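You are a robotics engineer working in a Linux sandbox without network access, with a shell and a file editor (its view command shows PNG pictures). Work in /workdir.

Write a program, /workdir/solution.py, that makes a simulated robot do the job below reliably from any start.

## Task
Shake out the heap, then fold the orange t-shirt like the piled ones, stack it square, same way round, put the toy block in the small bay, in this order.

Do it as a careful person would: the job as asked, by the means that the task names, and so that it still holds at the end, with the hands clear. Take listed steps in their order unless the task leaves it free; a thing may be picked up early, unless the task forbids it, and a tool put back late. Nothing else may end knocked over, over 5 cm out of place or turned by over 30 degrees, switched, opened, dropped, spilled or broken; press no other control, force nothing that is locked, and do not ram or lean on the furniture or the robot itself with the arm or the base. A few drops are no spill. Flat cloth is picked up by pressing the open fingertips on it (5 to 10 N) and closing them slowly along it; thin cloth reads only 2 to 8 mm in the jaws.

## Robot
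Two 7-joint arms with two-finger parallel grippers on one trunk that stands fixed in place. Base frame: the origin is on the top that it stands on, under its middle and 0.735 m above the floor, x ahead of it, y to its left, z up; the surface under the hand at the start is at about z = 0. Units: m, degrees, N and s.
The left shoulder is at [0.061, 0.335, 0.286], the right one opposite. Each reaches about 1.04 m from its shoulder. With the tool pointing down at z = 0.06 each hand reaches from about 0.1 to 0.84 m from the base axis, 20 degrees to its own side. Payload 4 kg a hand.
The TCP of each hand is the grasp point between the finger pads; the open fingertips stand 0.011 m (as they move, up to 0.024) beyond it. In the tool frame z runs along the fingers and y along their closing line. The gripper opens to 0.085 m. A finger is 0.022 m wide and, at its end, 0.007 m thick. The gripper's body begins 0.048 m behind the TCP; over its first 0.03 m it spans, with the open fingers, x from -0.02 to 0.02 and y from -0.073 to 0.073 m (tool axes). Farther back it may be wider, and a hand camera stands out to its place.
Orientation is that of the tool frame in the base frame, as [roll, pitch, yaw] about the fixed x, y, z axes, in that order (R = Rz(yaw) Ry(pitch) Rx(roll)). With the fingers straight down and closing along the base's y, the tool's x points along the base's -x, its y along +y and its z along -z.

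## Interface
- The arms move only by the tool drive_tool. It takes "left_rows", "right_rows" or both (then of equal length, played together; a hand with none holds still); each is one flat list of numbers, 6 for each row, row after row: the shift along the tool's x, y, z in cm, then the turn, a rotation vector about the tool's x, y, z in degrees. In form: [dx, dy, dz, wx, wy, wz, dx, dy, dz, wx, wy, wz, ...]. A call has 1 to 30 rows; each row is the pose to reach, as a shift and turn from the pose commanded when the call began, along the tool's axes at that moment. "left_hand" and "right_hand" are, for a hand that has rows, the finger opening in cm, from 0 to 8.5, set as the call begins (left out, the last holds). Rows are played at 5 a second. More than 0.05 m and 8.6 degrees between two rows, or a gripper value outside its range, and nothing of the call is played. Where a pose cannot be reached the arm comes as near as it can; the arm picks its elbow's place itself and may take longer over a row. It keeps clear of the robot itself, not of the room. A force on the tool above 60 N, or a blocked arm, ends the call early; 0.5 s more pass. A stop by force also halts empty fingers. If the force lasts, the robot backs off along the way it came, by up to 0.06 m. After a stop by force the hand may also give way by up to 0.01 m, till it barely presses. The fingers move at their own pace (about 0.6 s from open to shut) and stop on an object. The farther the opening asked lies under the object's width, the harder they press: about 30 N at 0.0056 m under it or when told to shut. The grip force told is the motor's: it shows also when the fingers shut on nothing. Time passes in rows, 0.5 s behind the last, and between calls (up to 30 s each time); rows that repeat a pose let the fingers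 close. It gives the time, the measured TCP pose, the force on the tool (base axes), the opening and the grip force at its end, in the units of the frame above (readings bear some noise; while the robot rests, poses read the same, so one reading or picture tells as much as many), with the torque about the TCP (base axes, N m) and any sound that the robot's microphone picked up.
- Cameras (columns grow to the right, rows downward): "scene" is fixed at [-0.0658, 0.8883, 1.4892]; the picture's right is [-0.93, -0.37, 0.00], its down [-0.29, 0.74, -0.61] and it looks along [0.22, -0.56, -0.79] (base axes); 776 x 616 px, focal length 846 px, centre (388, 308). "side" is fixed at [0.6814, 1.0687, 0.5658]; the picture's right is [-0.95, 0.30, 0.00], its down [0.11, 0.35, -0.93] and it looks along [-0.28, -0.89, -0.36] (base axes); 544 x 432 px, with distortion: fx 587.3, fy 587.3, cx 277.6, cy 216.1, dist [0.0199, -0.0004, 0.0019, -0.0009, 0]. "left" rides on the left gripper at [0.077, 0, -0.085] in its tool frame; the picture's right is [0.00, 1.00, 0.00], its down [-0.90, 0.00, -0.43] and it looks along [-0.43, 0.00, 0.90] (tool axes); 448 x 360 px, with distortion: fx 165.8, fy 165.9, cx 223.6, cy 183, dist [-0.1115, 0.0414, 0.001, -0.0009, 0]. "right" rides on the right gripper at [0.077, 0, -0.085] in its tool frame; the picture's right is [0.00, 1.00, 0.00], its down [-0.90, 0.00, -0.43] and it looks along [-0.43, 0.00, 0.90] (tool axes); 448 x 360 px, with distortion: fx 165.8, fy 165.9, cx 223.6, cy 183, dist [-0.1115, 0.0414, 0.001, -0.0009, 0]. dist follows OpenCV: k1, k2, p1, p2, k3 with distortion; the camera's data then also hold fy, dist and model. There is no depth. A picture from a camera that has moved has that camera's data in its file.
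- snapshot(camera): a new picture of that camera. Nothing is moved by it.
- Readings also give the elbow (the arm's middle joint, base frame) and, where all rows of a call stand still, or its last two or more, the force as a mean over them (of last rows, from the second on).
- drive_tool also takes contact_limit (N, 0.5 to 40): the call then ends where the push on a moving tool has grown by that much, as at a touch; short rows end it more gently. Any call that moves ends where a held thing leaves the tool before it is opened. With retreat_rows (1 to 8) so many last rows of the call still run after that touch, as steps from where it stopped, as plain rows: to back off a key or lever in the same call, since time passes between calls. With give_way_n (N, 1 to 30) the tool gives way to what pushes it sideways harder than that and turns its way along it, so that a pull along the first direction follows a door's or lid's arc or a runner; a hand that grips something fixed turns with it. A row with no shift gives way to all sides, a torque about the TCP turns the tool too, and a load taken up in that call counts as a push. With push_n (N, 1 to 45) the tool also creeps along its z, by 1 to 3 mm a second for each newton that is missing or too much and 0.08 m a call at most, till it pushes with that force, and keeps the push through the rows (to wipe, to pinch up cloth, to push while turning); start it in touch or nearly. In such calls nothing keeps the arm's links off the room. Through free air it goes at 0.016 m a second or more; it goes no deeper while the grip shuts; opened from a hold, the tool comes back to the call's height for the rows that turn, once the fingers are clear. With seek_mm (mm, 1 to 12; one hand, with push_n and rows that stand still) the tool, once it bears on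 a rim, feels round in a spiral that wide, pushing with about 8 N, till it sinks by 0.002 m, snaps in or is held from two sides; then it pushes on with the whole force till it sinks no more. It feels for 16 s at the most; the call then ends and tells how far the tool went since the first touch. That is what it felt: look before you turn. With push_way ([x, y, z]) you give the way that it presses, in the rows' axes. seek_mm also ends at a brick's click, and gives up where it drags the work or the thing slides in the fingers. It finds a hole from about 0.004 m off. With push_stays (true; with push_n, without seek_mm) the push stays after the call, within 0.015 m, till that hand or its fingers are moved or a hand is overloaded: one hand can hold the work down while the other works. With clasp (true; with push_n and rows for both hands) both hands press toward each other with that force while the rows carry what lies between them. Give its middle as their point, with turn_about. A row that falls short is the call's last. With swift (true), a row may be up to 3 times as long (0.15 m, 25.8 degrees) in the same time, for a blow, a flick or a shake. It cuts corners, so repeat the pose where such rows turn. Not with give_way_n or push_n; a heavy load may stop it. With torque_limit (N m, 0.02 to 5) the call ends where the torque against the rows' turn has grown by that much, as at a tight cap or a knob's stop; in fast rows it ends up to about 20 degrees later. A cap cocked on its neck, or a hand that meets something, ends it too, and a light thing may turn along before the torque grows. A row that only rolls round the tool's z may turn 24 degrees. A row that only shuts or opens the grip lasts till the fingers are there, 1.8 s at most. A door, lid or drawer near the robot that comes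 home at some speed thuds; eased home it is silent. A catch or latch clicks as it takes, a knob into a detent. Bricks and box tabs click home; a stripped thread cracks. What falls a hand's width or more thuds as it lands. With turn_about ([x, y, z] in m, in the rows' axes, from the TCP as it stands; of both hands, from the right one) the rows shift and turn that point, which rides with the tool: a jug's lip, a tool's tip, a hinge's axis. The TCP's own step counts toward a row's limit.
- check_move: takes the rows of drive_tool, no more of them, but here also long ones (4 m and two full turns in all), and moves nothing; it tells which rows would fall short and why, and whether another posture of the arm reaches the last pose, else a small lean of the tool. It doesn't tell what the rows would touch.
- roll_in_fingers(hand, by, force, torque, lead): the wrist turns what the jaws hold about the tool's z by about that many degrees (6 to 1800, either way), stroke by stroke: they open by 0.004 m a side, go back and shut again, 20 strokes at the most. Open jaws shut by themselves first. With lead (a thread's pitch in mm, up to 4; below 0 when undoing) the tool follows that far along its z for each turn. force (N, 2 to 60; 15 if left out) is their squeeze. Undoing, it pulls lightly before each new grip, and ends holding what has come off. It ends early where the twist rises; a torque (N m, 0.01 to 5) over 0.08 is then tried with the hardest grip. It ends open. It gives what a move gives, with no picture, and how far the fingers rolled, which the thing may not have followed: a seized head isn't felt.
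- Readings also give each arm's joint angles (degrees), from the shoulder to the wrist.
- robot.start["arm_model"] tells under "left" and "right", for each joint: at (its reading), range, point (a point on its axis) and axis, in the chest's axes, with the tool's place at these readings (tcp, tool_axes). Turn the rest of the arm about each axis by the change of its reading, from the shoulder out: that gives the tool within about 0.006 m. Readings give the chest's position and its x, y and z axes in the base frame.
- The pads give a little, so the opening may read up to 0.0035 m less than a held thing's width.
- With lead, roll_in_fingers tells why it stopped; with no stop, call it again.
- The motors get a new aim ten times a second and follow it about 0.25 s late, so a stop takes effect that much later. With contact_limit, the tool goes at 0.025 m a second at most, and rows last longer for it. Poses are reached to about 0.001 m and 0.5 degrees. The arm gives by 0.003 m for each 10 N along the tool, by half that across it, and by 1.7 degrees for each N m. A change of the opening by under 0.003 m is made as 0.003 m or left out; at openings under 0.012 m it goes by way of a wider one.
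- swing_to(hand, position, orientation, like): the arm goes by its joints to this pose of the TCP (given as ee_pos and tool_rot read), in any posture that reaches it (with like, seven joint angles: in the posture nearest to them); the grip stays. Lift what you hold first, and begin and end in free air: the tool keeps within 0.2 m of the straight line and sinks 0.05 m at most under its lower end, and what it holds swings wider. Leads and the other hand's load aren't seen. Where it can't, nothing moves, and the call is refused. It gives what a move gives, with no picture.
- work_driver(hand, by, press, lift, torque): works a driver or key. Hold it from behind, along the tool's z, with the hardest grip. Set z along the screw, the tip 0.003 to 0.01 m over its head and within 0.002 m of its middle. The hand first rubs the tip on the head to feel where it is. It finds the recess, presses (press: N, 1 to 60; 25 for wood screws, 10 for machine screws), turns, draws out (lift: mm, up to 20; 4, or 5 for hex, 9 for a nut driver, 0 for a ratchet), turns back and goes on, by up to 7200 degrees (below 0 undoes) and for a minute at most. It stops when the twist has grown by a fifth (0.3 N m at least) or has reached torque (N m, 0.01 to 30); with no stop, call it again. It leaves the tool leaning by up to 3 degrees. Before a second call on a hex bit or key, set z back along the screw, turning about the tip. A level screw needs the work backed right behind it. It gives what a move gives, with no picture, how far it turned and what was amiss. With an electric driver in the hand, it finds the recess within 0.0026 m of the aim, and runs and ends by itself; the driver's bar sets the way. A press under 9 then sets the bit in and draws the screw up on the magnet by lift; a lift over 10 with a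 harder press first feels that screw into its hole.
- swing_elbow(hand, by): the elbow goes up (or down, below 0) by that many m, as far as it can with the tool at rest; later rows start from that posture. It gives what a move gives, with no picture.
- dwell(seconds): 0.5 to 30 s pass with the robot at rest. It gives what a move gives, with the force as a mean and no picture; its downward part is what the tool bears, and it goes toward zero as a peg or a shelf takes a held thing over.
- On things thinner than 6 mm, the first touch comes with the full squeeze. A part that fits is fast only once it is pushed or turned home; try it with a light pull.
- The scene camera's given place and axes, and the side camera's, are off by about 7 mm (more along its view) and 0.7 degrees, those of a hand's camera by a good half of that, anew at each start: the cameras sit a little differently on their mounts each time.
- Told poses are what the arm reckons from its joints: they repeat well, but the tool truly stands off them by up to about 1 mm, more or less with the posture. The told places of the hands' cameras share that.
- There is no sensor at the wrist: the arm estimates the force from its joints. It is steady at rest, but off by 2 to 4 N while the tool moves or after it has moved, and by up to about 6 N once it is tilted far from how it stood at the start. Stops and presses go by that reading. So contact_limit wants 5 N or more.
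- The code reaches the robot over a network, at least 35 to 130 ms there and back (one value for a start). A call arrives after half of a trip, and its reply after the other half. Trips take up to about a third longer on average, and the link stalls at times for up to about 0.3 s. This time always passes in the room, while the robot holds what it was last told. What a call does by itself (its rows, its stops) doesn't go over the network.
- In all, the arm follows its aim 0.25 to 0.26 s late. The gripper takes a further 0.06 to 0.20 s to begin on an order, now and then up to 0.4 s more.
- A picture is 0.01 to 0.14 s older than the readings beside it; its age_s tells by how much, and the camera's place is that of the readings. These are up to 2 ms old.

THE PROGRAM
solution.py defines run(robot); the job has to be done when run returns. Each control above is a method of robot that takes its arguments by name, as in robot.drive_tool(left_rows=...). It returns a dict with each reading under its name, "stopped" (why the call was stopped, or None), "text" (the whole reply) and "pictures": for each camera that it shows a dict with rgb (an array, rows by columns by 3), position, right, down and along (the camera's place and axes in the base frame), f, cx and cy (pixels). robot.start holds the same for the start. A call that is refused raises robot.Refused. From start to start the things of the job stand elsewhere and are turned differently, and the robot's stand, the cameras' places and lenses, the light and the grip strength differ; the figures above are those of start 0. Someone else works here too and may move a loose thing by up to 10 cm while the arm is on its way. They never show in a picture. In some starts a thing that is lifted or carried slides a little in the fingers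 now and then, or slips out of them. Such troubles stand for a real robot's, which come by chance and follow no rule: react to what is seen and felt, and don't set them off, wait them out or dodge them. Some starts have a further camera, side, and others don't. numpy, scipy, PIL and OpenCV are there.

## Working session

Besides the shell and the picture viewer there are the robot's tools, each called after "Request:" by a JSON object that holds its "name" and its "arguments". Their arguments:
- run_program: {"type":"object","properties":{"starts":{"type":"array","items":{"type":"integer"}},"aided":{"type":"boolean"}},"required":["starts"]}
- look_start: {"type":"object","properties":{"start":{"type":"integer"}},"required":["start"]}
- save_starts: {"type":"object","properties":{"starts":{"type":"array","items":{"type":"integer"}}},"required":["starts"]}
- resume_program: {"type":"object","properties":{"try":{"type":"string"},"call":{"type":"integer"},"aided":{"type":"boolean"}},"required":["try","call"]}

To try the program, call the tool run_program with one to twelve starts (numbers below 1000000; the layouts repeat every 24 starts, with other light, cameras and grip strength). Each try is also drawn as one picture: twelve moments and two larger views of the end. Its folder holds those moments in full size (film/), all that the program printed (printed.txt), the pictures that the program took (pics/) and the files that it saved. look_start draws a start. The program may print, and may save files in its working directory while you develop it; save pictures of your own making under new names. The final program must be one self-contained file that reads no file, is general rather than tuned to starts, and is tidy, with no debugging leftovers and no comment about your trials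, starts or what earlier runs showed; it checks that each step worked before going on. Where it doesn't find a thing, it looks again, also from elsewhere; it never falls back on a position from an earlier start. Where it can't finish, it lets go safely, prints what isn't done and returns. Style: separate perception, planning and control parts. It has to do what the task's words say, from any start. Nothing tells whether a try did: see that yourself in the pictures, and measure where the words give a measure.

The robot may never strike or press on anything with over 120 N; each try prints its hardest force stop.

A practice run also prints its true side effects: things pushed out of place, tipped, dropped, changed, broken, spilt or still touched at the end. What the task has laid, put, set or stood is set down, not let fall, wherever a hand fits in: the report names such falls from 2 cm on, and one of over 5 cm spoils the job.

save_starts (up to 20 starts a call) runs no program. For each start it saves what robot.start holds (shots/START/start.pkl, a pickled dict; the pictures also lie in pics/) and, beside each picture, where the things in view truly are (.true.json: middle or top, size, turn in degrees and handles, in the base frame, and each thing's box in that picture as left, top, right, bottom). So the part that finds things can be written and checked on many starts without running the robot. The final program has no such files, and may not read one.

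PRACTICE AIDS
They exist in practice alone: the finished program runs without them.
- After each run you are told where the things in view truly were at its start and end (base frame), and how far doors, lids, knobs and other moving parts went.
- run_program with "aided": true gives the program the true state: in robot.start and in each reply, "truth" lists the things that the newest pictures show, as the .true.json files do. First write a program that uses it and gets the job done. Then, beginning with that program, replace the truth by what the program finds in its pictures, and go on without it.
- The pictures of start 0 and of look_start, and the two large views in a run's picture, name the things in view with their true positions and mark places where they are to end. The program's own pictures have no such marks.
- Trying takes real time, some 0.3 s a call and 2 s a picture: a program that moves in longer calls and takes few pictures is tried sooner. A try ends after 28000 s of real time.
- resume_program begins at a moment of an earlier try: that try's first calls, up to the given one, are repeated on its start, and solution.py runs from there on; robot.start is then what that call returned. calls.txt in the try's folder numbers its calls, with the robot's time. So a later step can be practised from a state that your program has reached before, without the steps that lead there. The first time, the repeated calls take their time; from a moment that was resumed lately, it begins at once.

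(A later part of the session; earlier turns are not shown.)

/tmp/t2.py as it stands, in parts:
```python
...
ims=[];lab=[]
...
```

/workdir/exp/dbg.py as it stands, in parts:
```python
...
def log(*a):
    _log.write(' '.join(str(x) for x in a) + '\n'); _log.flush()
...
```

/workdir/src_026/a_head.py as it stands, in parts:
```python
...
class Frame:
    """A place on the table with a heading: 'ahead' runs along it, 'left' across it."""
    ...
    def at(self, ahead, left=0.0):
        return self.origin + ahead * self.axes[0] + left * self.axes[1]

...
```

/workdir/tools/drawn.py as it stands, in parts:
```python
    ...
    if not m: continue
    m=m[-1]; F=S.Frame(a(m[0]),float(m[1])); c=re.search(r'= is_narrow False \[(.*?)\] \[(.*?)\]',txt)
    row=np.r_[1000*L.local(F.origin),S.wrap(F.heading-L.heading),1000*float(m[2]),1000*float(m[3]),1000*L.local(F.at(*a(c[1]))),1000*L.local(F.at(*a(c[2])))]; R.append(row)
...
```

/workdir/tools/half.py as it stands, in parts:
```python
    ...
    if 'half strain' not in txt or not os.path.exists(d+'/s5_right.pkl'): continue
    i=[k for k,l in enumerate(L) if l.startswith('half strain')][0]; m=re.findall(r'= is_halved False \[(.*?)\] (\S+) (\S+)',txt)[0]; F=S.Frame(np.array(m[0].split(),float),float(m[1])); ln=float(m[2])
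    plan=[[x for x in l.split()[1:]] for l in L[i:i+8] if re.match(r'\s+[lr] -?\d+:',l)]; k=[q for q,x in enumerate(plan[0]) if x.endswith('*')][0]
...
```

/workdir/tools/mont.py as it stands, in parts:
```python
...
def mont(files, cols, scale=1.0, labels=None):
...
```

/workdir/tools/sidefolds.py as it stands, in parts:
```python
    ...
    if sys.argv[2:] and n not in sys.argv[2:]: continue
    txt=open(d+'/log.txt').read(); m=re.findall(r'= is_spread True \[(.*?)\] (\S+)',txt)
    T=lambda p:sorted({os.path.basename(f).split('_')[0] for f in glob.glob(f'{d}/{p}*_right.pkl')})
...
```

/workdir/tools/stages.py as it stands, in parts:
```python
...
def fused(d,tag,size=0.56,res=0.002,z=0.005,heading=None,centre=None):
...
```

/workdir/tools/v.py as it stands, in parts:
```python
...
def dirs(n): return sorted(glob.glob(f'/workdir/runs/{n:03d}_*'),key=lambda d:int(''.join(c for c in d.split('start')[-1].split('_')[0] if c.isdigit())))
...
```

Request:
{"name": "run_program", "arguments": {"starts": [3752,3775,3795,3832,3846,3882,3889,3928,3943,3963,3992,4014], "aided": true}}

```text
start 3752: the program ran to its end; ended at 99 s after 45 calls; force stops 0; side effects: none; picture: runs/027_start3752/film.png
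truly, at the start (base frame, m): orange t-shirt middle [0.581, 0.02, 0.032], its own corners (two of the hem, then the upper outer ends) [[0.507, -0.01, 0.001], [0.573, 0.021, 0.001], [0.659, -0.058, 0.001], [0.504, 0.075, 0.001]], the middle of its top edge [0.668, 0.025, 0.005], 21% lying open; toy block middle [0.314, 0.282, 0.02], turned -72.0 degrees; small bay top [0.189, -0.429, 0.005], turned -81.0 degrees; folded teal t-shirt middle [0.357, -0.4, 0.036], turned -80.0 degrees; folded blue t-shirt middle [0.371, -0.4, 0.015], turned -83.0 degrees; memory tray middle [0.327, -0.408, 0.009], turned -81.0 degrees; blue towel middle [0.677, -0.417, 0.01], its own corners [[0.546, -0.601, 0.001], [0.767, -0.64, 0.001], [0.752, -0.189, 0.001], [0.578, -0.227, 0.001]], 59% lying open; packet of drawing pins middle [0.825, -0.266, 0.021], turned -87.0 degrees; packet of price tags middle [0.821, -0.153, 0.025], turned -93.0 degrees
truly, at the end (base frame, m): orange t-shirt middle [0.343, 0.026, 0.004], its own corners (two of the hem, then the upper outer ends) [[0.388, 0.289, 0.01], [0.614, 0.075, 0.005], [0.437, -0.2, 0.019], [0.115, 0.117, 0.005]], the middle of its top edge [0.208, -0.106, 0.002], 95% lying open; toy block middle [0.314, 0.282, 0.02], turned -72.0 degrees; small bay top [0.189, -0.429, 0.005], turned -81.0 degrees

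start 3775: the program ran to its end; ended at 102 s after 46 calls; force stops 0; side effects: none; picture: runs/027_start3775/film.png
truly, at the start (base frame, m): orange t-shirt middle [0.48, 0.159, 0.032], its own corners (two of the hem, then the upper outer ends) [[0.435, 0.093, 0.001], [0.473, 0.155, 0.001], [0.588, 0.137, 0.001], [0.386, 0.163, 0.001]], the middle of its top edge [0.55, 0.211, 0.005], 21% lying open; toy block middle [0.02, 0.149, 0.02], turned -25.0 degrees; small bay top [0.453, -0.422, 0.005], turned -41.0 degrees; folded teal t-shirt middle [0.563, -0.292, 0.036], turned -40.0 degrees; folded blue t-shirt middle [0.576, -0.285, 0.015], turned -43.0 degrees; memory tray middle [0.545, -0.318, 0.009], turned -41.0 degrees; packet of paper clips middle [0.532, 0.352, 0.021], turned -42.0 degrees; packet of rubber bands middle [0.615, 0.275, 0.03], turned -45.0 degrees
truly, at the end (base frame, m): orange t-shirt middle [0.313, 0.046, 0.004], its own corners (two of the hem, then the upper outer ends) [[0.332, 0.306, 0.003], [0.572, 0.12, 0.002], [0.429, -0.168, 0.013], [0.09, 0.118, 0.003]], the middle of its top edge [0.204, -0.087, 0.004], 91% lying open; toy block middle [0.02, 0.149, 0.02], turned -25.0 degrees; small bay top [0.453, -0.422, 0.005], turned -41.0 degrees; packet of paper clips middle [0.532, 0.352, 0.021], turned -42.0 degrees; packet of labels middle [0.452, 0.426, 0.025], turned -48.0 degrees; packet of rubber bands middle [0.615, 0.275, 0.03], turned -45.0 degrees; folded teal t-shirt middle [0.563, -0.292, 0.036], turned -40.0 degrees
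truly, parts that move: brown shipping box left top flap turns from 90 (shut) to 0 (open) degrees: 0 at the start, 0 to 0 on the way, 0 at the end; brown shipping box left wall turns from 90 (shut) to 0 (open) degrees: 2 at the start, 2 to 2 on the way, 2 at the end; brown shipping box left bottom flap turns from 90 (shut) to 0 (open) degrees: 0 at the start, 0 to 0 on the way, 0 at the end; brown shipping box front bottom flap turns from 90 (shut) to 0 (open) degrees: 0 at the start, 0 to 0 on the way, 0 at the end

start 3795: the program ran to its end; ended at 112 s after 53 calls; force stops 0; side effects: none; picture: runs/027_start3795/film.png
truly, at the start (base frame, m): orange t-shirt middle [0.709, 0.169, 0.032], its own corners (two of the hem, then the upper outer ends) [[0.632, 0.151, 0.001], [0.702, 0.171, 0.001], [0.774, 0.08, 0.001], [0.643, 0.235, 0.001]], the middle of its top edge [0.796, 0.16, 0.005], 20% lying open; toy block middle [0.388, 0.463, 0.02], turned -97.0 degrees; small bay top [0.234, -0.313, 0.005], turned -68.0 degrees; folded teal t-shirt middle [0.39, -0.246, 0.036], turned -67.0 degrees; folded blue t-shirt middle [0.403, -0.25, 0.015], turned -69.0 degrees; memory tray middle [0.363, -0.261, 0.009], turned -68.0 degrees; blue towel middle [0.727, -0.267, 0.01], its own corners [[0.596, -0.451, 0.001], [0.817, -0.49, 0.001], [0.802, -0.039, 0.001], [0.628, -0.077, 0.001]], 59% lying open
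truly, at the end (base frame, m): orange t-shirt middle [0.4, 0.153, 0.004], its own corners (two of the hem, then the upper outer ends) [[0.411, 0.419, 0.002], [0.662, 0.234, 0.003], [0.517, -0.071, 0.012], [0.184, 0.218, 0.004]], the middle of its top edge [0.28, 0.008, 0.002], 95% lying open; toy block middle [0.388, 0.463, 0.02], turned -97.0 degrees; small bay top [0.234, -0.313, 0.005], turned -68.0 degrees

start 3832: the program ran to its end; ended at 96 s after 44 calls; force stops 0; side effects: none; picture: runs/027_start3832/film.png
truly, at the start (base frame, m): orange t-shirt middle [0.645, 0.215, 0.032], its own corners (two of the hem, then the upper outer ends) [[0.565, 0.215, 0.001], [0.638, 0.219, 0.001], [0.688, 0.114, 0.001], [0.594, 0.295, 0.001]], the middle of its top edge [0.727, 0.188, 0.005], 20% lying open; toy block middle [0.373, 0.562, 0.02], turned -97.0 degrees; small bay top [0.223, -0.242, 0.005], turned -73.0 degrees; folded teal t-shirt middle [0.384, -0.187, 0.036], turned -71.0 degrees; folded blue t-shirt middle [0.397, -0.188, 0.015], turned -74.0 degrees; memory tray middle [0.355, -0.2, 0.009], turned -73.0 degrees
truly, at the end (base frame, m): orange t-shirt middle [0.346, 0.251, 0.005], its own corners (two of the hem, then the upper outer ends) [[0.424, 0.503, 0.006], [0.616, 0.26, 0.002], [0.406, 0.03, 0.018], [0.158, 0.381, 0.003]], the middle of its top edge [0.213, 0.147, 0.002], 89% lying open; toy block middle [0.373, 0.562, 0.02], turned -97.0 degrees; small bay top [0.223, -0.242, 0.005], turned -73.0 degrees

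start 3846: the program ran to its end; ended at 98 s after 45 calls; force stops 0; side effects: none; picture: runs/027_start3846/film.png
truly, at the start (base frame, m): orange t-shirt middle [0.631, -0.012, 0.032], its own corners (two of the hem, then the upper outer ends) [[0.552, -0.016, 0.001], [0.624, -0.008, 0.001], [0.681, -0.11, 0.001], [0.576, 0.065, 0.001]], the middle of its top edge [0.715, -0.034, 0.005], 20% lying open; toy block middle [0.385, 0.291, 0.02], turned -67.0 degrees; small bay top [0.257, -0.448, 0.005], turned -92.0 degrees; folded teal t-shirt middle [0.427, -0.45, 0.036], turned -91.0 degrees; folded blue t-shirt middle [0.437, -0.459, 0.015], turned -93.0 degrees; memory tray middle [0.396, -0.452, 0.009], turned -92.0 degrees; blue towel middle [0.727, -0.417, 0.01], its own corners [[0.596, -0.601, 0.001], [0.817, -0.64, 0.001], [0.802, -0.189, 0.001], [0.628, -0.227, 0.001]], 59% lying open
truly, at the end (base frame, m): orange t-shirt middle [0.359, -0.028, 0.004], its own corners (two of the hem, then the upper outer ends) [[0.433, 0.229, 0.002], [0.634, -0.013, 0.002], [0.421, -0.26, 0.017], [0.159, 0.084, 0.003]], the middle of its top edge [0.211, -0.134, 0.002], 94% lying open; toy block middle [0.385, 0.291, 0.02], turned -67.0 degrees; small bay top [0.257, -0.448, 0.005], turned -92.0 degrees

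start 3882: the program ran to its end; ended at 98 s after 44 calls; force stops 0; side effects: none; picture: runs/027_start3882/film.png
truly, at the start (base frame, m): orange t-shirt middle [0.71, 0.113, 0.032], its own corners (two of the hem, then the upper outer ends) [[0.632, 0.125, 0.001], [0.704, 0.117, 0.001], [0.737, 0.005, 0.001], [0.673, 0.199, 0.001]], the middle of its top edge [0.787, 0.072, 0.005], 20% lying open; toy block middle [0.35, 0.317, 0.02], turned -79.0 degrees; small bay top [0.279, -0.304, 0.005], turned -102.0 degrees; folded teal t-shirt middle [0.446, -0.336, 0.036], turned -101.0 degrees; folded blue t-shirt middle [0.454, -0.35, 0.015], turned -104.0 degrees; memory tray middle [0.415, -0.333, 0.009], turned -102.0 degrees
truly, at the end (base frame, m): orange t-shirt middle [0.351, 0.083, 0.004], its own corners (two of the hem, then the upper outer ends) [[0.456, 0.327, 0.006], [0.624, 0.071, 0.002], [0.384, -0.168, 0.012], [0.168, 0.222, 0.003]], the middle of its top edge [0.193, -0.008, 0.002], 94% lying open; toy block middle [0.35, 0.317, 0.02], turned -79.0 degrees; small bay top [0.279, -0.304, 0.005], turned -102.0 degrees

start 3889: the program ran to its end; ended at 98 s after 44 calls; force stops 0; side effects: none; picture: runs/027_start3889/film.png
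truly, at the start (base frame, m): orange t-shirt middle [0.698, 0.218, 0.032], its own corners (two of the hem, then the upper outer ends) [[0.62, 0.207, 0.001], [0.691, 0.221, 0.001], [0.755, 0.123, 0.001], [0.638, 0.29, 0.001]], the middle of its top edge [0.784, 0.201, 0.005], 20% lying open; toy block middle [0.369, 0.419, 0.02], turned -85.0 degrees; small bay top [0.234, -0.377, 0.005], turned -78.0 degrees; folded teal t-shirt middle [0.399, -0.337, 0.036], turned -76.0 degrees; folded blue t-shirt middle [0.413, -0.336, 0.015], turned -79.0 degrees; memory tray middle [0.37, -0.347, 0.009], turned -78.0 degrees
truly, at the end (base frame, m): orange t-shirt middle [0.387, 0.108, 0.004], its own corners (two of the hem, then the upper outer ends) [[0.521, 0.342, 0.002], [0.658, 0.058, 0.007], [0.398, -0.137, 0.01], [0.211, 0.271, 0.003]], the middle of its top edge [0.214, 0.026, 0.002], 96% lying open; toy block middle [0.369, 0.419, 0.02], turned -85.0 degrees; small bay top [0.234, -0.377, 0.005], turned -78.0 degrees
truly, parts that move: brown shipping box left bottom flap turns from 90 (shut) to 0 (open) degrees: 0 at the start, 0 to 0 on the way, 0 at the end; brown shipping box front bottom flap turns from 90 (shut) to 0 (open) degrees: 0 at the start, 0 to 0 on the way, 0 at the end; brown shipping box back bottom flap turns from 90 (shut) to 0 (open) degrees: 0 at the start, 0 to 0 on the way, 0 at the end

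start 3928: the program ran to its end; ended at 95 s after 42 calls; force stops 0; side effects: none; picture: runs/027_start3928/film.png
truly, at the start (base frame, m): orange t-shirt middle [0.645, 0.215, 0.032], its own corners (two of the hem, then the upper outer ends) [[0.565, 0.215, 0.001], [0.638, 0.219, 0.001], [0.688, 0.114, 0.001], [0.594, 0.295, 0.001]], the middle of its top edge [0.727, 0.188, 0.005], 20% lying open; toy block middle [0.373, 0.562, 0.02], turned -97.0 degrees; small bay top [0.223, -0.242, 0.005], turned -73.0 degrees; folded teal t-shirt middle [0.384, -0.187, 0.036], turned -71.0 degrees; folded blue t-shirt middle [0.397, -0.188, 0.015], turned -74.0 degrees; memory tray middle [0.355, -0.2, 0.009], turned -73.0 degrees
truly, at the end (base frame, m): orange t-shirt middle [0.397, 0.206, 0.004], its own corners (two of the hem, then the upper outer ends) [[0.424, 0.473, 0.002], [0.664, 0.266, 0.005], [0.5, -0.01, 0.019], [0.182, 0.293, 0.017]], the middle of its top edge [0.275, 0.074, 0.002], 94% lying open; toy block middle [0.373, 0.562, 0.02], turned -97.0 degrees; small bay top [0.223, -0.242, 0.005], turned -73.0 degrees

start 3943: the program ran to its end; ended at 102 s after 46 calls; force stops 0; side effects: none; picture: runs/027_start3943/film.png
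truly, at the start (base frame, m): orange t-shirt middle [0.48, 0.159, 0.032], its own corners (two of the hem, then the upper outer ends) [[0.435, 0.093, 0.001], [0.473, 0.155, 0.001], [0.588, 0.137, 0.001], [0.386, 0.163, 0.001]], the middle of its top edge [0.55, 0.211, 0.005], 21% lying open; toy block middle [0.02, 0.149, 0.02], turned -25.0 degrees; small bay top [0.453, -0.422, 0.005], turned -41.0 degrees; folded teal t-shirt middle [0.563, -0.292, 0.036], turned -40.0 degrees; folded blue t-shirt middle [0.576, -0.285, 0.015], turned -43.0 degrees; memory tray middle [0.545, -0.318, 0.009], turned -41.0 degrees; packet of paper clips middle [0.532, 0.352, 0.021], turned -42.0 degrees; packet of labels middle [0.452, 0.426, 0.025], turned -48.0 degrees; blue towel middle [0.773, -0.099, 0.01], its own corners [[0.811, -0.322, 0.001], [0.995, -0.193, 0.001], [0.665, 0.116, 0.001], [0.569, -0.035, 0.001]], 59% lying open
truly, at the end (base frame, m): orange t-shirt middle [0.311, 0.031, 0.004], its own corners (two of the hem, then the upper outer ends) [[0.337, 0.298, 0.002], [0.577, 0.09, 0.004], [0.409, -0.194, 0.008], [0.093, 0.114, 0.003]], the middle of its top edge [0.196, -0.1, 0.002], 92% lying open; toy block middle [0.02, 0.149, 0.02], turned -25.0 degrees; small bay top [0.453, -0.422, 0.005], turned -41.0 degrees; packet of paper clips middle [0.532, 0.352, 0.021], turned -42.0 degrees; packet of labels middle [0.452, 0.426, 0.025], turned -48.0 degrees; packet of rubber bands middle [0.615, 0.275, 0.03], turned -45.0 degrees; folded teal t-shirt middle [0.563, -0.292, 0.036], turned -40.0 degrees

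start 3963: the program ran to its end; ended at 87 s after 44 calls; force stops 0; side effects: none; picture: runs/027_start3963/film.png
truly, at the start (base frame, m): orange t-shirt middle [0.709, 0.169, 0.032], its own corners (two of the hem, then the upper outer ends) [[0.632, 0.151, 0.001], [0.702, 0.171, 0.001], [0.774, 0.08, 0.001], [0.643, 0.235, 0.001]], the middle of its top edge [0.796, 0.16, 0.005], 20% lying open; toy block middle [0.388, 0.463, 0.02], turned -97.0 degrees; small bay top [0.234, -0.313, 0.005], turned -68.0 degrees; folded teal t-shirt middle [0.39, -0.246, 0.036], turned -67.0 degrees; folded blue t-shirt middle [0.403, -0.25, 0.015], turned -69.0 degrees; memory tray middle [0.363, -0.261, 0.009], turned -68.0 degrees
truly, at the end (base frame, m): orange t-shirt middle [0.377, 0.147, 0.004], its own corners (two of the hem, then the upper outer ends) [[0.629, 0.241, 0.003], [0.541, -0.052, 0.002], [0.216, -0.044, 0.013], [0.361, 0.372, 0.003]], the middle of its top edge [0.206, 0.196, 0.002], 92% lying open; toy block middle [0.388, 0.463, 0.02], turned -97.0 degrees; small bay top [0.234, -0.313, 0.005], turned -68.0 degrees; folded teal t-shirt middle [0.39, -0.246, 0.036], turned -67.0 degrees; folded blue t-shirt middle [0.403, -0.25, 0.015], turned -69.0 degrees; memory tray middle [0.363, -0.261, 0.009], turned -68.0 degrees

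start 3992: the program ran to its end; ended at 109 s after 49 calls; force stops 0; side effects: none; picture: runs/027_start3992/film.png
truly, at the start (base frame, m): orange t-shirt middle [0.581, 0.02, 0.032], its own corners (two of the hem, then the upper outer ends) [[0.507, -0.01, 0.001], [0.573, 0.021, 0.001], [0.659, -0.058, 0.001], [0.504, 0.075, 0.001]], the middle of its top edge [0.668, 0.025, 0.005], 21% lying open; toy block middle [0.314, 0.282, 0.02], turned -72.0 degrees; small bay top [0.189, -0.429, 0.005], turned -81.0 degrees; folded teal t-shirt middle [0.357, -0.4, 0.036], turned -80.0 degrees; folded blue t-shirt middle [0.371, -0.4, 0.015], turned -83.0 degrees; memory tray middle [0.327, -0.408, 0.009], turned -81.0 degrees
truly, at the end (base frame, m): orange t-shirt middle [0.341, 0.035, 0.005], its own corners (two of the hem, then the upper outer ends) [[0.407, 0.282, 0.002], [0.609, 0.083, 0.002], [0.429, -0.19, 0.016], [0.131, 0.13, 0.003]], the middle of its top edge [0.211, -0.076, 0.006], 92% lying open; toy block middle [0.314, 0.282, 0.02], turned -72.0 degrees; small bay top [0.189, -0.429, 0.005], turned -81.0 degrees

start 4014: the program ran to its end; ended at 104 s after 47 calls; force stops 0; side effects: none; picture: runs/027_start4014/film.png
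truly, at the start (base frame, m): orange t-shirt middle [0.631, -0.012, 0.032], its own corners (two of the hem, then the upper outer ends) [[0.552, -0.016, 0.001], [0.624, -0.008, 0.001], [0.681, -0.11, 0.001], [0.576, 0.065, 0.001]], the middle of its top edge [0.715, -0.034, 0.005], 20% lying open; toy block middle [0.385, 0.291, 0.02], turned -67.0 degrees; small bay top [0.257, -0.448, 0.005], turned -92.0 degrees; folded teal t-shirt middle [0.427, -0.45, 0.036], turned -91.0 degrees; folded blue t-shirt middle [0.437, -0.459, 0.015], turned -93.0 degrees; memory tray middle [0.396, -0.452, 0.009], turned -92.0 degrees
truly, at the end (base frame, m): orange t-shirt middle [0.352, -0.021, 0.004], its own corners (two of the hem, then the upper outer ends) [[0.434, 0.231, 0.002], [0.626, -0.016, 0.002], [0.405, -0.258, 0.011], [0.157, 0.102, 0.003]], the middle of its top edge [0.21, -0.118, 0.002], 92% lying open; toy block middle [0.385, 0.291, 0.02], turned -67.0 degrees; small bay top [0.257, -0.448, 0.005], turned -92.0 degrees
```

```bash
cd /workdir; python -m tools.heapgrip 27 | head -15; python -m tools.ease 27; grep -H "SETBACK\|BALK\|CRASH" runs/027*/log.txt | cut -c1-200; for d in runs/027*; do echo $d $(grep -A3 "^heap strain" $d/log.txt | grep "^     l " | grep -o "[-0-9]*:[-0-9,]*\*") $(awk '/^flap strain/{f=1} f' $d/log.txt | grep -A2 "'left_hand': 0" | grep -o " w [0-9.]*"); done; python -m tools.flapsbig 27
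```

```text
27 3752/ 8   13    3   -2  -10    4    2  272  298  252  400  388  411  407  392 
27 3775/ 7   15    4   -3  -13    3    3  276  288  268  390  372  381  410  398 
27 3795/ 3    6  -10    2  -11    3    2  277  283  265  406  388  421  408  395 
27 3832/16    6   -6    2   -4    4    3  280  279  270  392  378  394  407  394 
27 3846/ 6   10   -8    1  -14    3    3  283  297  258  402  388  408  406  392 
27 3882/18    8   -5    3  -11    4    3  282  289  265  400  396  409  407  391 
27 3889/ 1   13   -2   -0  -12    3    3  283  292  267  409  396  415  416  397 
27 3928/16   16    1    2  -11    2    2  277  296  257  404  396  407  412  401 
27 3943/ 7    6   -6    0   -8    4    3  276  283  261  395  384  387  411  399 
27 3963/ 3    5   -5   -0   -7    3    2  279  280  267  391  368  393  412  390 
27 3992/ 8    6   -6    1  -14    4    3  280  293  253  388  382  395  400  389 
27 4014/ 6    3   -5    3  -15    3    3  276  275  264  390  384  403  393  389 
            La   Ll   Ra   Rl   wl   wr  len  tipL tipR len1 b+11 b+6  b-6  b-11
mean          9   -4    1  -11    3    3  278  288  262  397  385  402  408  394
sd            4    4    2    3    0    0    3    7    6    7    9   12    6    4
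27 3752/ 8 H   46 flap 89,-89 | cuffs [-314.  242.] [-305. -229.] b [388, 411, 407, 392]
27 3775/ 7 H   51 flap -89,-89 | cuffs [-300.  225.] [-307. -232.] b [372, 381, 410, 398]
27 3795/ 3 H   54 flap -89,-89 | cuffs [-299.  239.] [-318. -230.] b [388, 421, 408, 395]
27 3832/16 H   39 flap -89,-89 | cuffs [-290.  226.] [-310. -208.] b [378, 394, 407, 394]
27 3846/ 6 H   40 flap 89,-89 | cuffs [-307.  238.] [-312. -226.] b [388, 408, 406, 392]
27 3882/18 H   34 flap 89,-89 | cuffs [-298.  243.] [-326. -231.] b [396, 409, 407, 391]
27 3889/ 1 H   25 flap -89,-89 | cuffs [-308.  239.] [-311. -233.] b [396, 415, 416, 397]
27 3928/16 H   49 flap 89,-89 | cuffs [-302.  238.] [-311. -229.] b [396, 407, 412, 401]
27 3943/ 7 H   49 flap -89,-89 | cuffs [-303.  234.] [-318. -229.] b [384, 387, 411, 399]
27 3963/ 3 H  -16 flap 89,-89 | cuffs [-303.  230.] [-310. -232.] b [368, 393, 412, 390]
27 3992/ 8 H   45 flap 89,-89 | cuffs [-301.  237.] [-312. -224.] b [382, 395, 400, 389]
27 4014/ 6 H   38 flap -89,-89 | cuffs [-303.  236.] [-312. -218.] b [384, 403, 393, 389]
runs/027_start3752 -38:4,-3* w 0.0 w 0.0035 w 0.0024 w 0.0035
runs/027_start3775 -3:15,-1* w 0.0027 w 0.0027
runs/027_start3795 -88:0,5* w 0.0008 w 0.0032 w 0.0019 w 0.0032
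runs/027_start3832 78:3,15* w 0.002 w 0.0029
runs/027_start3846 -77:0,0* w 0.0 w 0.0036 w 0.0021 w 0.0036
runs/027_start3882 -89:0,0* w 0.0024 w 0.0032
runs/027_start3889 126:9,-12* w 0.0041 w 0.0032
runs/027_start3928 -61:7,-13* w 0.0024 w 0.0024
runs/027_start3943 -45:-11,11* w 0.0019 w 0.0032
runs/027_start3963 91:0,15* w 0.0021 w 0.0032
runs/027_start3992 -58:0,0* w 0.0003 w 0.0023 w 0.0 w 0.0023 w 0.0033 w 0.0023
runs/027_start4014 -76:0,0* w 0.0024 w 0.0024
```

View /workdir/out/a.png

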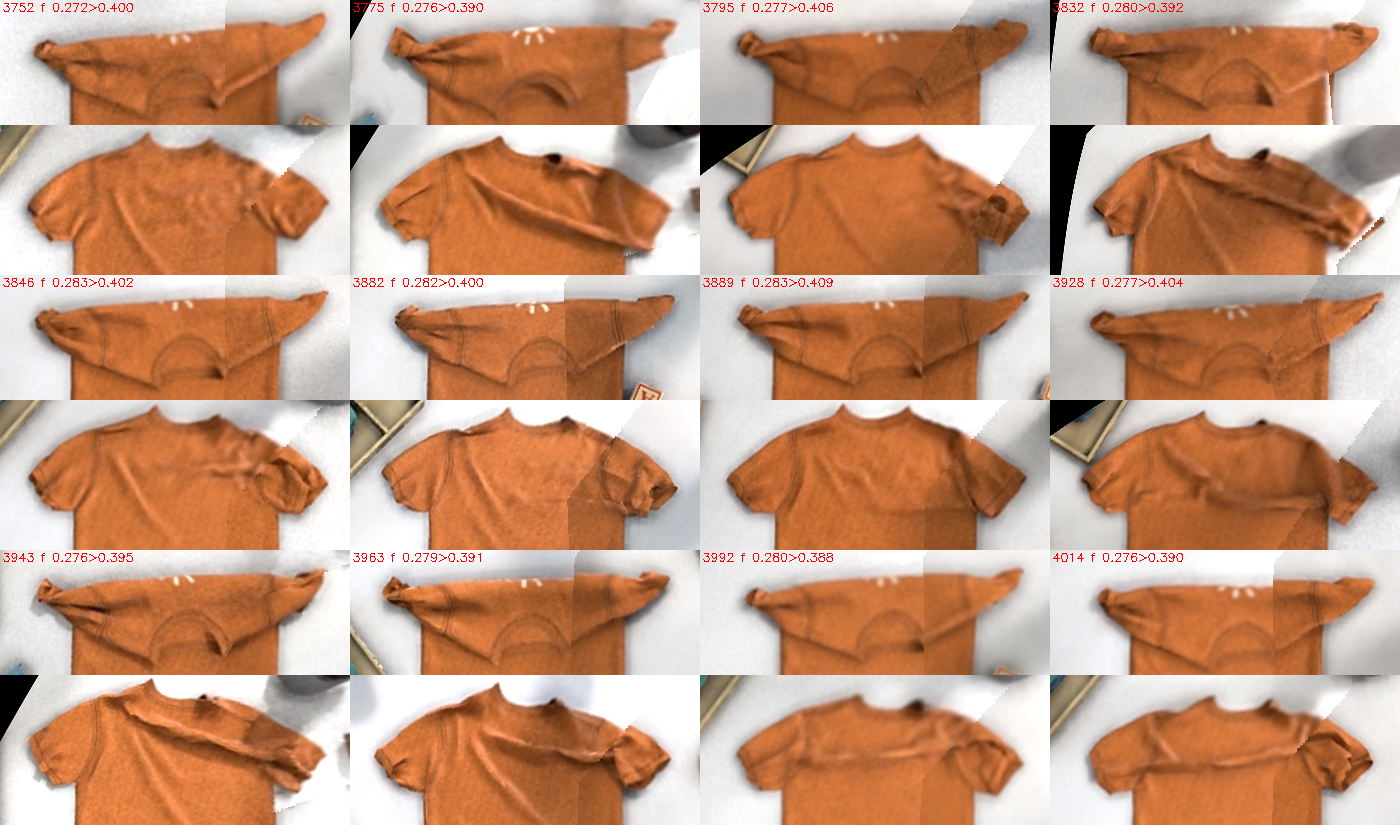

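```bash
cd /workdir; for k in 16 17 18 19 22; do echo "--- $k"; cat exp/vary$k.py | cut -c1-220; done; cat tools/flapsort.py
```

```text
--- 16

FLAPS = [(0.005, 6, 0.006, 0.04, 0), (0.006, 0, 0.018, 0.03, 0), (0.005, 12, 0.004, 0.04, 0), (0.005, 0, 0.014, 0.035, 1),
         (0.006, 6, 0.011, 0.026, 0), (0.003, 0, 0.022, 0.03, 0)]
def VARY(k):
    global K; K = k
def _run(robot):
    job = Job(robot)
    if job.persist(job.is_surveyed, job.survey, 3): return
    flaps = 0
    for step in range(11):
        try:
            TUNE['flap'] = FLAPS[(K + flaps) % 6]
            if job.is_spread():
                if flaps >= 3: break
                job.place = Frame(job.laid.at(-0.19), job.laid.heading); TAP.tag = 'close'
                job.move(close_collar(job.sleeves)); job.is_spread()
                TAP.tag = 'again'; job.move([shake_again(job.sleeves, job.laid)])
            else:
                if job.sleeves.apart and not job.sleeves.shoulders_out and job.shirt and job.shirt.is_even(job.sleeves, 0.24) and find_seams(job.views, job.shirt.top):
                    flaps += 1; log('FLAP', FLAPS.index(TUNE['flap']))
                job.spread()
        except job.troubles as e:
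            log('SETBACK', e); job.views = None; job.arms.let_go()
--- 17

def VARY(k):
    TUNE['flap'] = ((0.006, 0, 0.018, 0.03), (0.006, 0, 0.014, 0.026), (0.006, -6, 0.016, 0.03))[k % 3]
    TUNE['creases'] = ({1: (0.085, 0.087), -1: (0.082, 0.068)}, {1: (0.087, 0.087), -1: (0.086, 0.072)})[k // 6]
--- 18

def VARY(k):
    TUNE['lift'] = (0.22, 0.29)[k % 2]
    TUNE['overhang'], TUNE['carry_pinch'] = ((0.018, (0.003, 12, 0.014, 0.05)), (0.008, (0.003, 12, 0.010, 0.042)), (0.026, (0.003, 12, 0.018, 0.058)))[k // 2 % 3]
--- 19

def VARY(k):
    TUNE['wipe'] = (None, (0.002, 0.05, 0.04), (-0.001, 0.05, 0.04))[k % 3]
    if k % 3: TUNE['drawn'] = 0.025
    TUNE['creases'], TUNE['cuff_down'] = (({1: (0.088, 0.082), -1: (0.086, 0.062)}, 0.0), ({1: (0.088, 0.082), -1: (0.086, 0.062)}, 0.035))[k // 6]
--- 22

def VARY(k):
    TUNE['cuff_land'] = (0.007, 0.013)[k % 2]
"""python -m tools.flapsort RUN..: the left shoulder before and after the flap is opened, sorted by outcome"""
from tools.s import *
from tools.stages import fused
import re,ast
S=mod(); R=[]; res=0.0011
def V(d,tag,cal,hands=S.HANDS): return [S.View(pk(f'{d}/{tag}_{h}.pkl'),0.02,cal[h]) for h in hands]
def top(v,B,z):
    g=S.Grid(B,res); o=cv2.remap(v.camera['rgb'].astype(np.float32),*v.project(np.dstack([g.points,np.full(g.points.shape[:2],z)])),cv2.INTER_CUBIC)
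    o=o[:,:,::-1]; k=S.Plan(v,g,z).coloured(S.ORANGE); o=np.clip((o/np.median(o[k][:,2]))**1.5*180,0,255).astype(np.uint8); return g,np.ascontiguousarray(o)
for run in sys.argv[1:]:
  for d in dirs(int(run)):
    n=int(d.split('start')[-1]); L=open(d+'/log.txt').read().split('\n'); txt='\n'.join(L)
    c=re.search(r'cal \[(.*?)\] \[(.*?)\]',txt); cal=dict(zip(S.HANDS,[np.array(x.split(),float)/1000 for x in c.groups()])) if c else None
    for i in [k for k,l in enumerate(L) if l.startswith('flap strain')]:
      try:
        j=[k for k in range(i,len(L)) if "'left_hand': 0, 'right_hand': 0" in L[k]][0]
        P=[np.array(ast.literal_eval(re.search(r'\[.*?\]',L[j+k])[0])) for k in (1,2)]; W=[float(re.search(r' w (\S+)',L[j+k])[1]) for k in (1,2)]
        Fz=[ast.literal_eval(re.findall(r'\[.*?\]',L[j+k])[1])[2] for k in (1,2)]
        looks=[];name=None
        for k,q in enumerate(L):
            if ' snap ' in q: name=q.split()[-1].split('_')[0]
            m=re.match(r'= is_spread (\w+) \[(.*?)\] (\S+) w (\S+) len (\S+)',q)
            if m: looks.append((k,name,S.Frame(np.array(m[2].split(),float),float(m[3])),float(m[5])))
        _,t0,F0,l0=[x for x in looks if x[0]<i][-1]; _,t1,F1,l1=[x for x in looks if x[0]>i][0]
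        sh=S.Shape(S.cloth_outline(V(d,t1,cal),F1.at(-.2),0.004),F1); b=[-1000*sh.back(x) for x in (0.11,0.065,-0.065,-0.11)]
      except Exception as e: print(n,'?',e); continue
      g,a=top(V(d,t0,cal)[0],S.Box(F0.at(-0.23,0.125),F0.heading,0.15,0.2),0.006); r,cc=g.index(P[0][:2]); cv2.circle(a,(int(cc),int(r)),3,(0,255,0),1,cv2.LINE_AA)
      g,o=top(V(d,t1,cal)[0],S.Box(F1.at(-0.36,0.125),F1.heading,0.12,0.2),0.004); im=np.ascontiguousarray(np.vstack([a,o])[:,::-1])
      cv2.putText(im,'%d %d w%.1f f%.0f'%(n,b[1],1000*W[0],Fz[0]),(2,11),0,0.42,(255,255,0),1); R.append((b[1]+b[0],im))
      print(run,n,'grip',np.rint(1000*F0.local(P[0])),np.rint(1000*F0.local(P[1])),'w',W,'fz',Fz,'len',l0,'b',np.rint(b))
R.sort(key=lambda x:x[0]); cv2.imwrite('out/a.png',mont([r[1] for r in R],7,1.0,['']*len(R)))
```

```bash
cd /workdir; python -m tools.flapsort 25 26 27 | cut -c1-170
```

```text
25 3173 grip [-230.  124.] [-177.  -92.] w [0.0031, 0.0031] fz [5.0, 3.4] len 0.276 b [366. 389. 407. 394.]
25 3197 grip [-225.  124.] [-185.  -93.] w [0.0, 0.0036] fz [2.5, 2.1] len 0.28 b [373. 382. 402. 392.]
25 3221 grip [-238.  128.] [-189.  -87.] w [0.0028, 0.004] fz [1.8, 2.3] len 0.286 b [394. 411. 412. 393.]
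25 3245 grip [-217.  129.] [-179.  -88.] w [0.0, 0.0027] fz [3.4, 2.0] len 0.272 b [367. 371. 396. 381.]
25 3269 grip [-219.  130.] [-159.  -83.] w [0.0019, 0.0028] fz [4.1, 0.7] len 0.269 b [365. 371. 410. 398.]
25 3293 grip [-198.  126.] [-165.  -93.] w [0.0021, 0.0036] fz [2.8, 0.2] len 0.274 b [396. 408. 414. 397.]
25 3328 grip [-213.  123.] [-174.  -94.] w [0.0021, 0.0024] fz [2.4, 0.8] len 0.271 b [372. 375. 388. 387.]
25 3352 grip [-219.  122.] [-179.  -95.] w [0.0, 0.0024] fz [2.8, -1.3] len 0.276 b [369. 372. 394. 384.]
25 3376 grip [-218.  124.] [-189. -100.] w [0.0, 0.0027] fz [0.9, -0.4] len 0.282 b [368. 397. 409. 391.]
25 3400 grip [-213.  123.] [-178.  -95.] w [0.002, 0.0036] fz [0.5, 0.9] len 0.277 b [382. 405. 414. 399.]
25 3424 grip [-227.  122.] [-172.  -87.] w [0.0032, 0.0032] fz [5.0, 1.6] len 0.273 b [387. 400. 404. 393.]
25 3448 grip [-199.  125.] [-161.  -94.] w [0.0023, 0.0031] fz [2.1, 2.6] len 0.272 b [382. 405. 412. 392.]
26 3461 grip [-231.  125.] [-194.  -93.] w [0.0025, 0.0027] fz [3.2, 1.1] len 0.284 b [353. 363. 379. 371.]
26 3485 grip [-226.  127.] [-183.  -89.] w [0.0025, 0.0029] fz [3.1, 2.3] len 0.275 b [389. 411. 404. 390.]
26 3509 grip [-209.  125.] [-181.  -94.] w [0.0019, 0.0035] fz [2.1, 2.1] len 0.28 b [387. 401. 408. 396.]
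26 3533 grip [-217.  127.] [-187.  -91.] w [0.0027, 0.004] fz [4.3, -0.1] len 0.283 b [392. 403. 416. 397.]
26 3557 grip [-203.  121.] [-197.  -99.] w [0.0, 0.0023] fz [0.6, 2.1] len 0.281 b [390. 412. 397. 384.]
26 3581 grip [-212.  127.] [-184.  -91.] w [0.0027, 0.0039] fz [1.2, 3.5] len 0.279 b [401. 423. 416. 394.]
26 3609 grip [-235.  126.] [-196.  -96.] w [0.002, 0.0028] fz [3.0, 0.9] len 0.286 b [378. 393. 413. 399.]
26 3633 grip [-248.  125.] [-195.  -91.] w [0.0028, 0.0024] fz [3.5, 2.0] len 0.286 b [373. 389. 398. 386.]
26 3657 grip [-216.  127.] [-171.  -91.] w [0.0032, 0.0032] fz [4.2, 2.0] len 0.264 b [376. 399. 415. 392.]
26 3681 grip [-209.  123.] [-193.  -96.] w [0.0044, 0.0032] fz [2.1, 0.4] len 0.287 b [395. 411. 420. 398.]
26 3705 grip [-250.  122.] [-210.  -96.] w [0.0036, 0.0036] fz [2.7, 2.7] len 0.286 b [391. 407. 411. 395.]
26 3729 grip [-216.  128.] [-195.  -91.] w [0.0028, 0.0024] fz [1.4, -1.3] len 0.284 b [389. 417. 405. 393.]
27 3752 grip [-211.  127.] [-176.  -92.] w [0.0, 0.0035] fz [1.9, 2.4] len 0.272 b [388. 411. 407. 392.]
27 3775 grip [-219.  120.] [-181.  -99.] w [0.0027, 0.0027] fz [1.5, 0.3] len 0.276 b [372. 381. 410. 398.]
27 3795 grip [-202.  120.] [-194. -100.] w [0.0008, 0.0032] fz [0.8, 0.4] len 0.277 b [388. 421. 408. 395.]
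27 3832 grip [-204.  117.] [-203. -102.] w [0.002, 0.0029] fz [2.4, 0.1] len 0.28 b [378. 394. 407. 394.]
27 3846 grip [-213.  126.] [-188.  -94.] w [0.0, 0.0036] fz [0.9, 0.6] len 0.283 b [388. 408. 406. 392.]
27 3882 grip [-205.  125.] [-195.  -95.] w [0.0024, 0.0032] fz [-0.1, 1.6] len 0.282 b [396. 409. 407. 391.]
27 3889 grip [-213.  123.] [-192.  -95.] w [0.0041, 0.0032] fz [0.7, 1.9] len 0.283 b [396. 415. 416. 397.]
27 3928 grip [-210.  121.] [-183.  -98.] w [0.0024, 0.0024] fz [0.4, 0.7] len 0.277 b [396. 407. 412. 401.]
27 3943 grip [-212.  120.] [-188.  -99.] w [0.0019, 0.0032] fz [3.4, 3.3] len 0.276 b [384. 387. 411. 399.]
27 3963 grip [-218.  122.] [-196.  -97.] w [0.0021, 0.0032] fz [0.9, 2.7] len 0.279 b [368. 393. 412. 390.]
27 3992 grip [-213.  126.] [-191.  -94.] w [0.0003, 0.0023] fz [1.6, 0.7] len 0.28 b [382. 395. 400. 389.]
27 4014 grip [-200.  119.] [-192. -100.] w [0.0024, 0.0024] fz [1.7, 2.1] len 0.276 b [384. 403. 393. 389.]/workdir/tools/flapsort.py:9: RuntimeWarning: invalid value encountered in power
  o=o[:,:,::-1]; k=S.Plan(v,g,z).coloured(S.ORANGE); o=np.clip((o/np.median(o[k][:,2]))**1.5*180,0,255).astype(np.uint8); return g,np.ascontiguousarray(o)
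/workdir/tools/flapsort.py:9: RuntimeWarning: invalid value encountered in cast
  o=o[:,:,::-1]; k=S.Plan(v,g,z).coloured(S.ORANGE); o=np.clip((o/np.median(o[k][:,2]))**1.5*180,0,255).astype(np.uint8); return g,np.ascontiguousarray(o)
```

View /workdir/out/a.png

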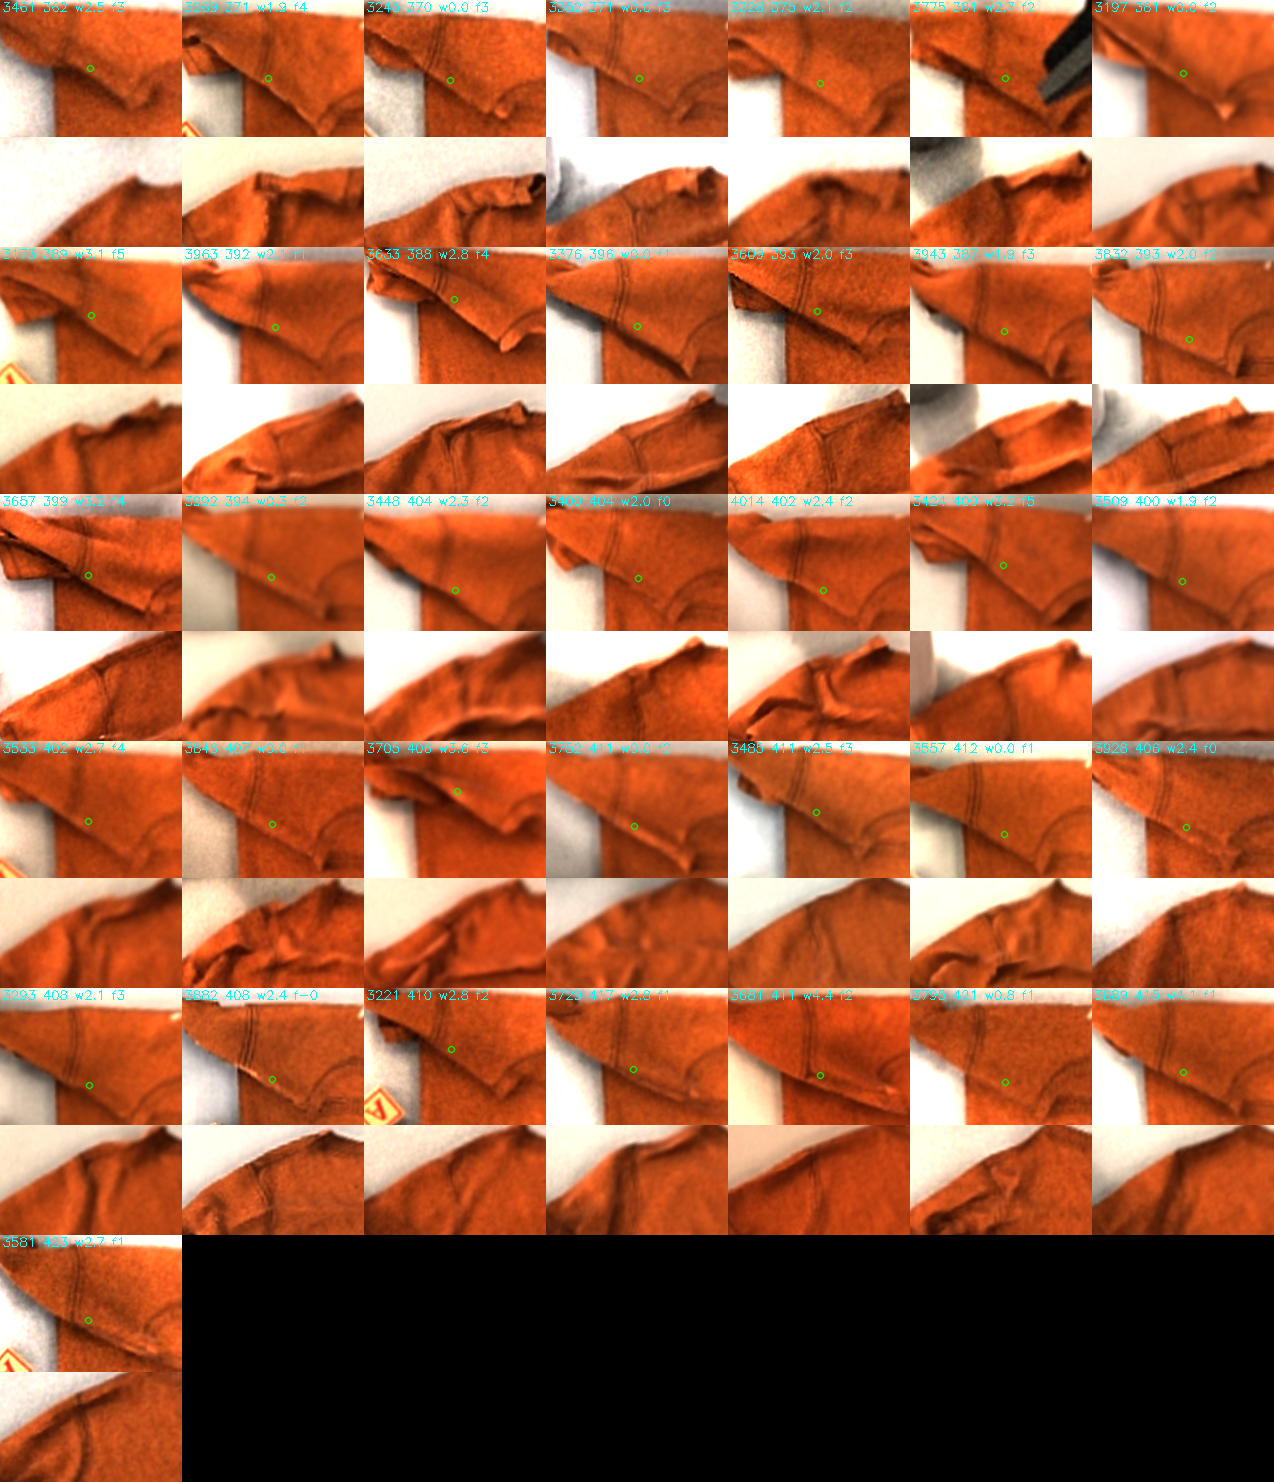

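```bash
cd /workdir; cat > tools/strips.py <<'EOF'
"""python -m tools.strips RUN [starts]: the shirt spread, after each side fold and halved"""
from tools.s import *
from tools.stages import fused
import re
S=mod(); ims=[]; res=float(os.environ.get('RES',0.0019)); cols=int(os.environ.get('COLS',2))
for d in dirs(int(sys.argv[1])):
    n=d.split('start')[-1]
    if sys.argv[2:] and n not in sys.argv[2:]: continue
    F=None; row=[]; seen=set()
    for l in open(d+'/log.txt'):
        if ' snap ' in l: name=l.split()[-1].split('_')[0]
        m=re.match(r'= is_spread True \[(.*?)\] (\S+)',l)
        if m: F=S.Frame(np.array(m[1].split(),float),float(m[2]))
        if F and name not in seen and l.startswith(('= is_spread True','= is_narrow','= is_halved')):
            seen.add(name); k=len(row); w,c=[(0.53,0),(0.4,-0.065),(0.27,0),(0.27,0)][min(k,3)]
            o=fused(d,name,(0.48,w),res,0.004+0.003*k,F.heading+180,F.at(-0.205,c))
            if k>=2:
                for x in (-0.09,0.09): u=int((w/2+x)/res); o[::4,u]=(255,0,0)
            row.append(o)
    if row:
        o=np.hstack(row); W=int(1.48/res); o=np.pad(o,((0,0),(0,max(0,W-o.shape[1])),(0,0)))[:,:W].copy(); cv2.putText(o,n,(2,12),0,0.45,(0,0,255),1); ims.append(o)
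cv2.imwrite('out/a.png',mont(ims,cols,1.0,['']*len(ims)))
EOF
python -m tools.strips 24
```

```text
(no output)
```

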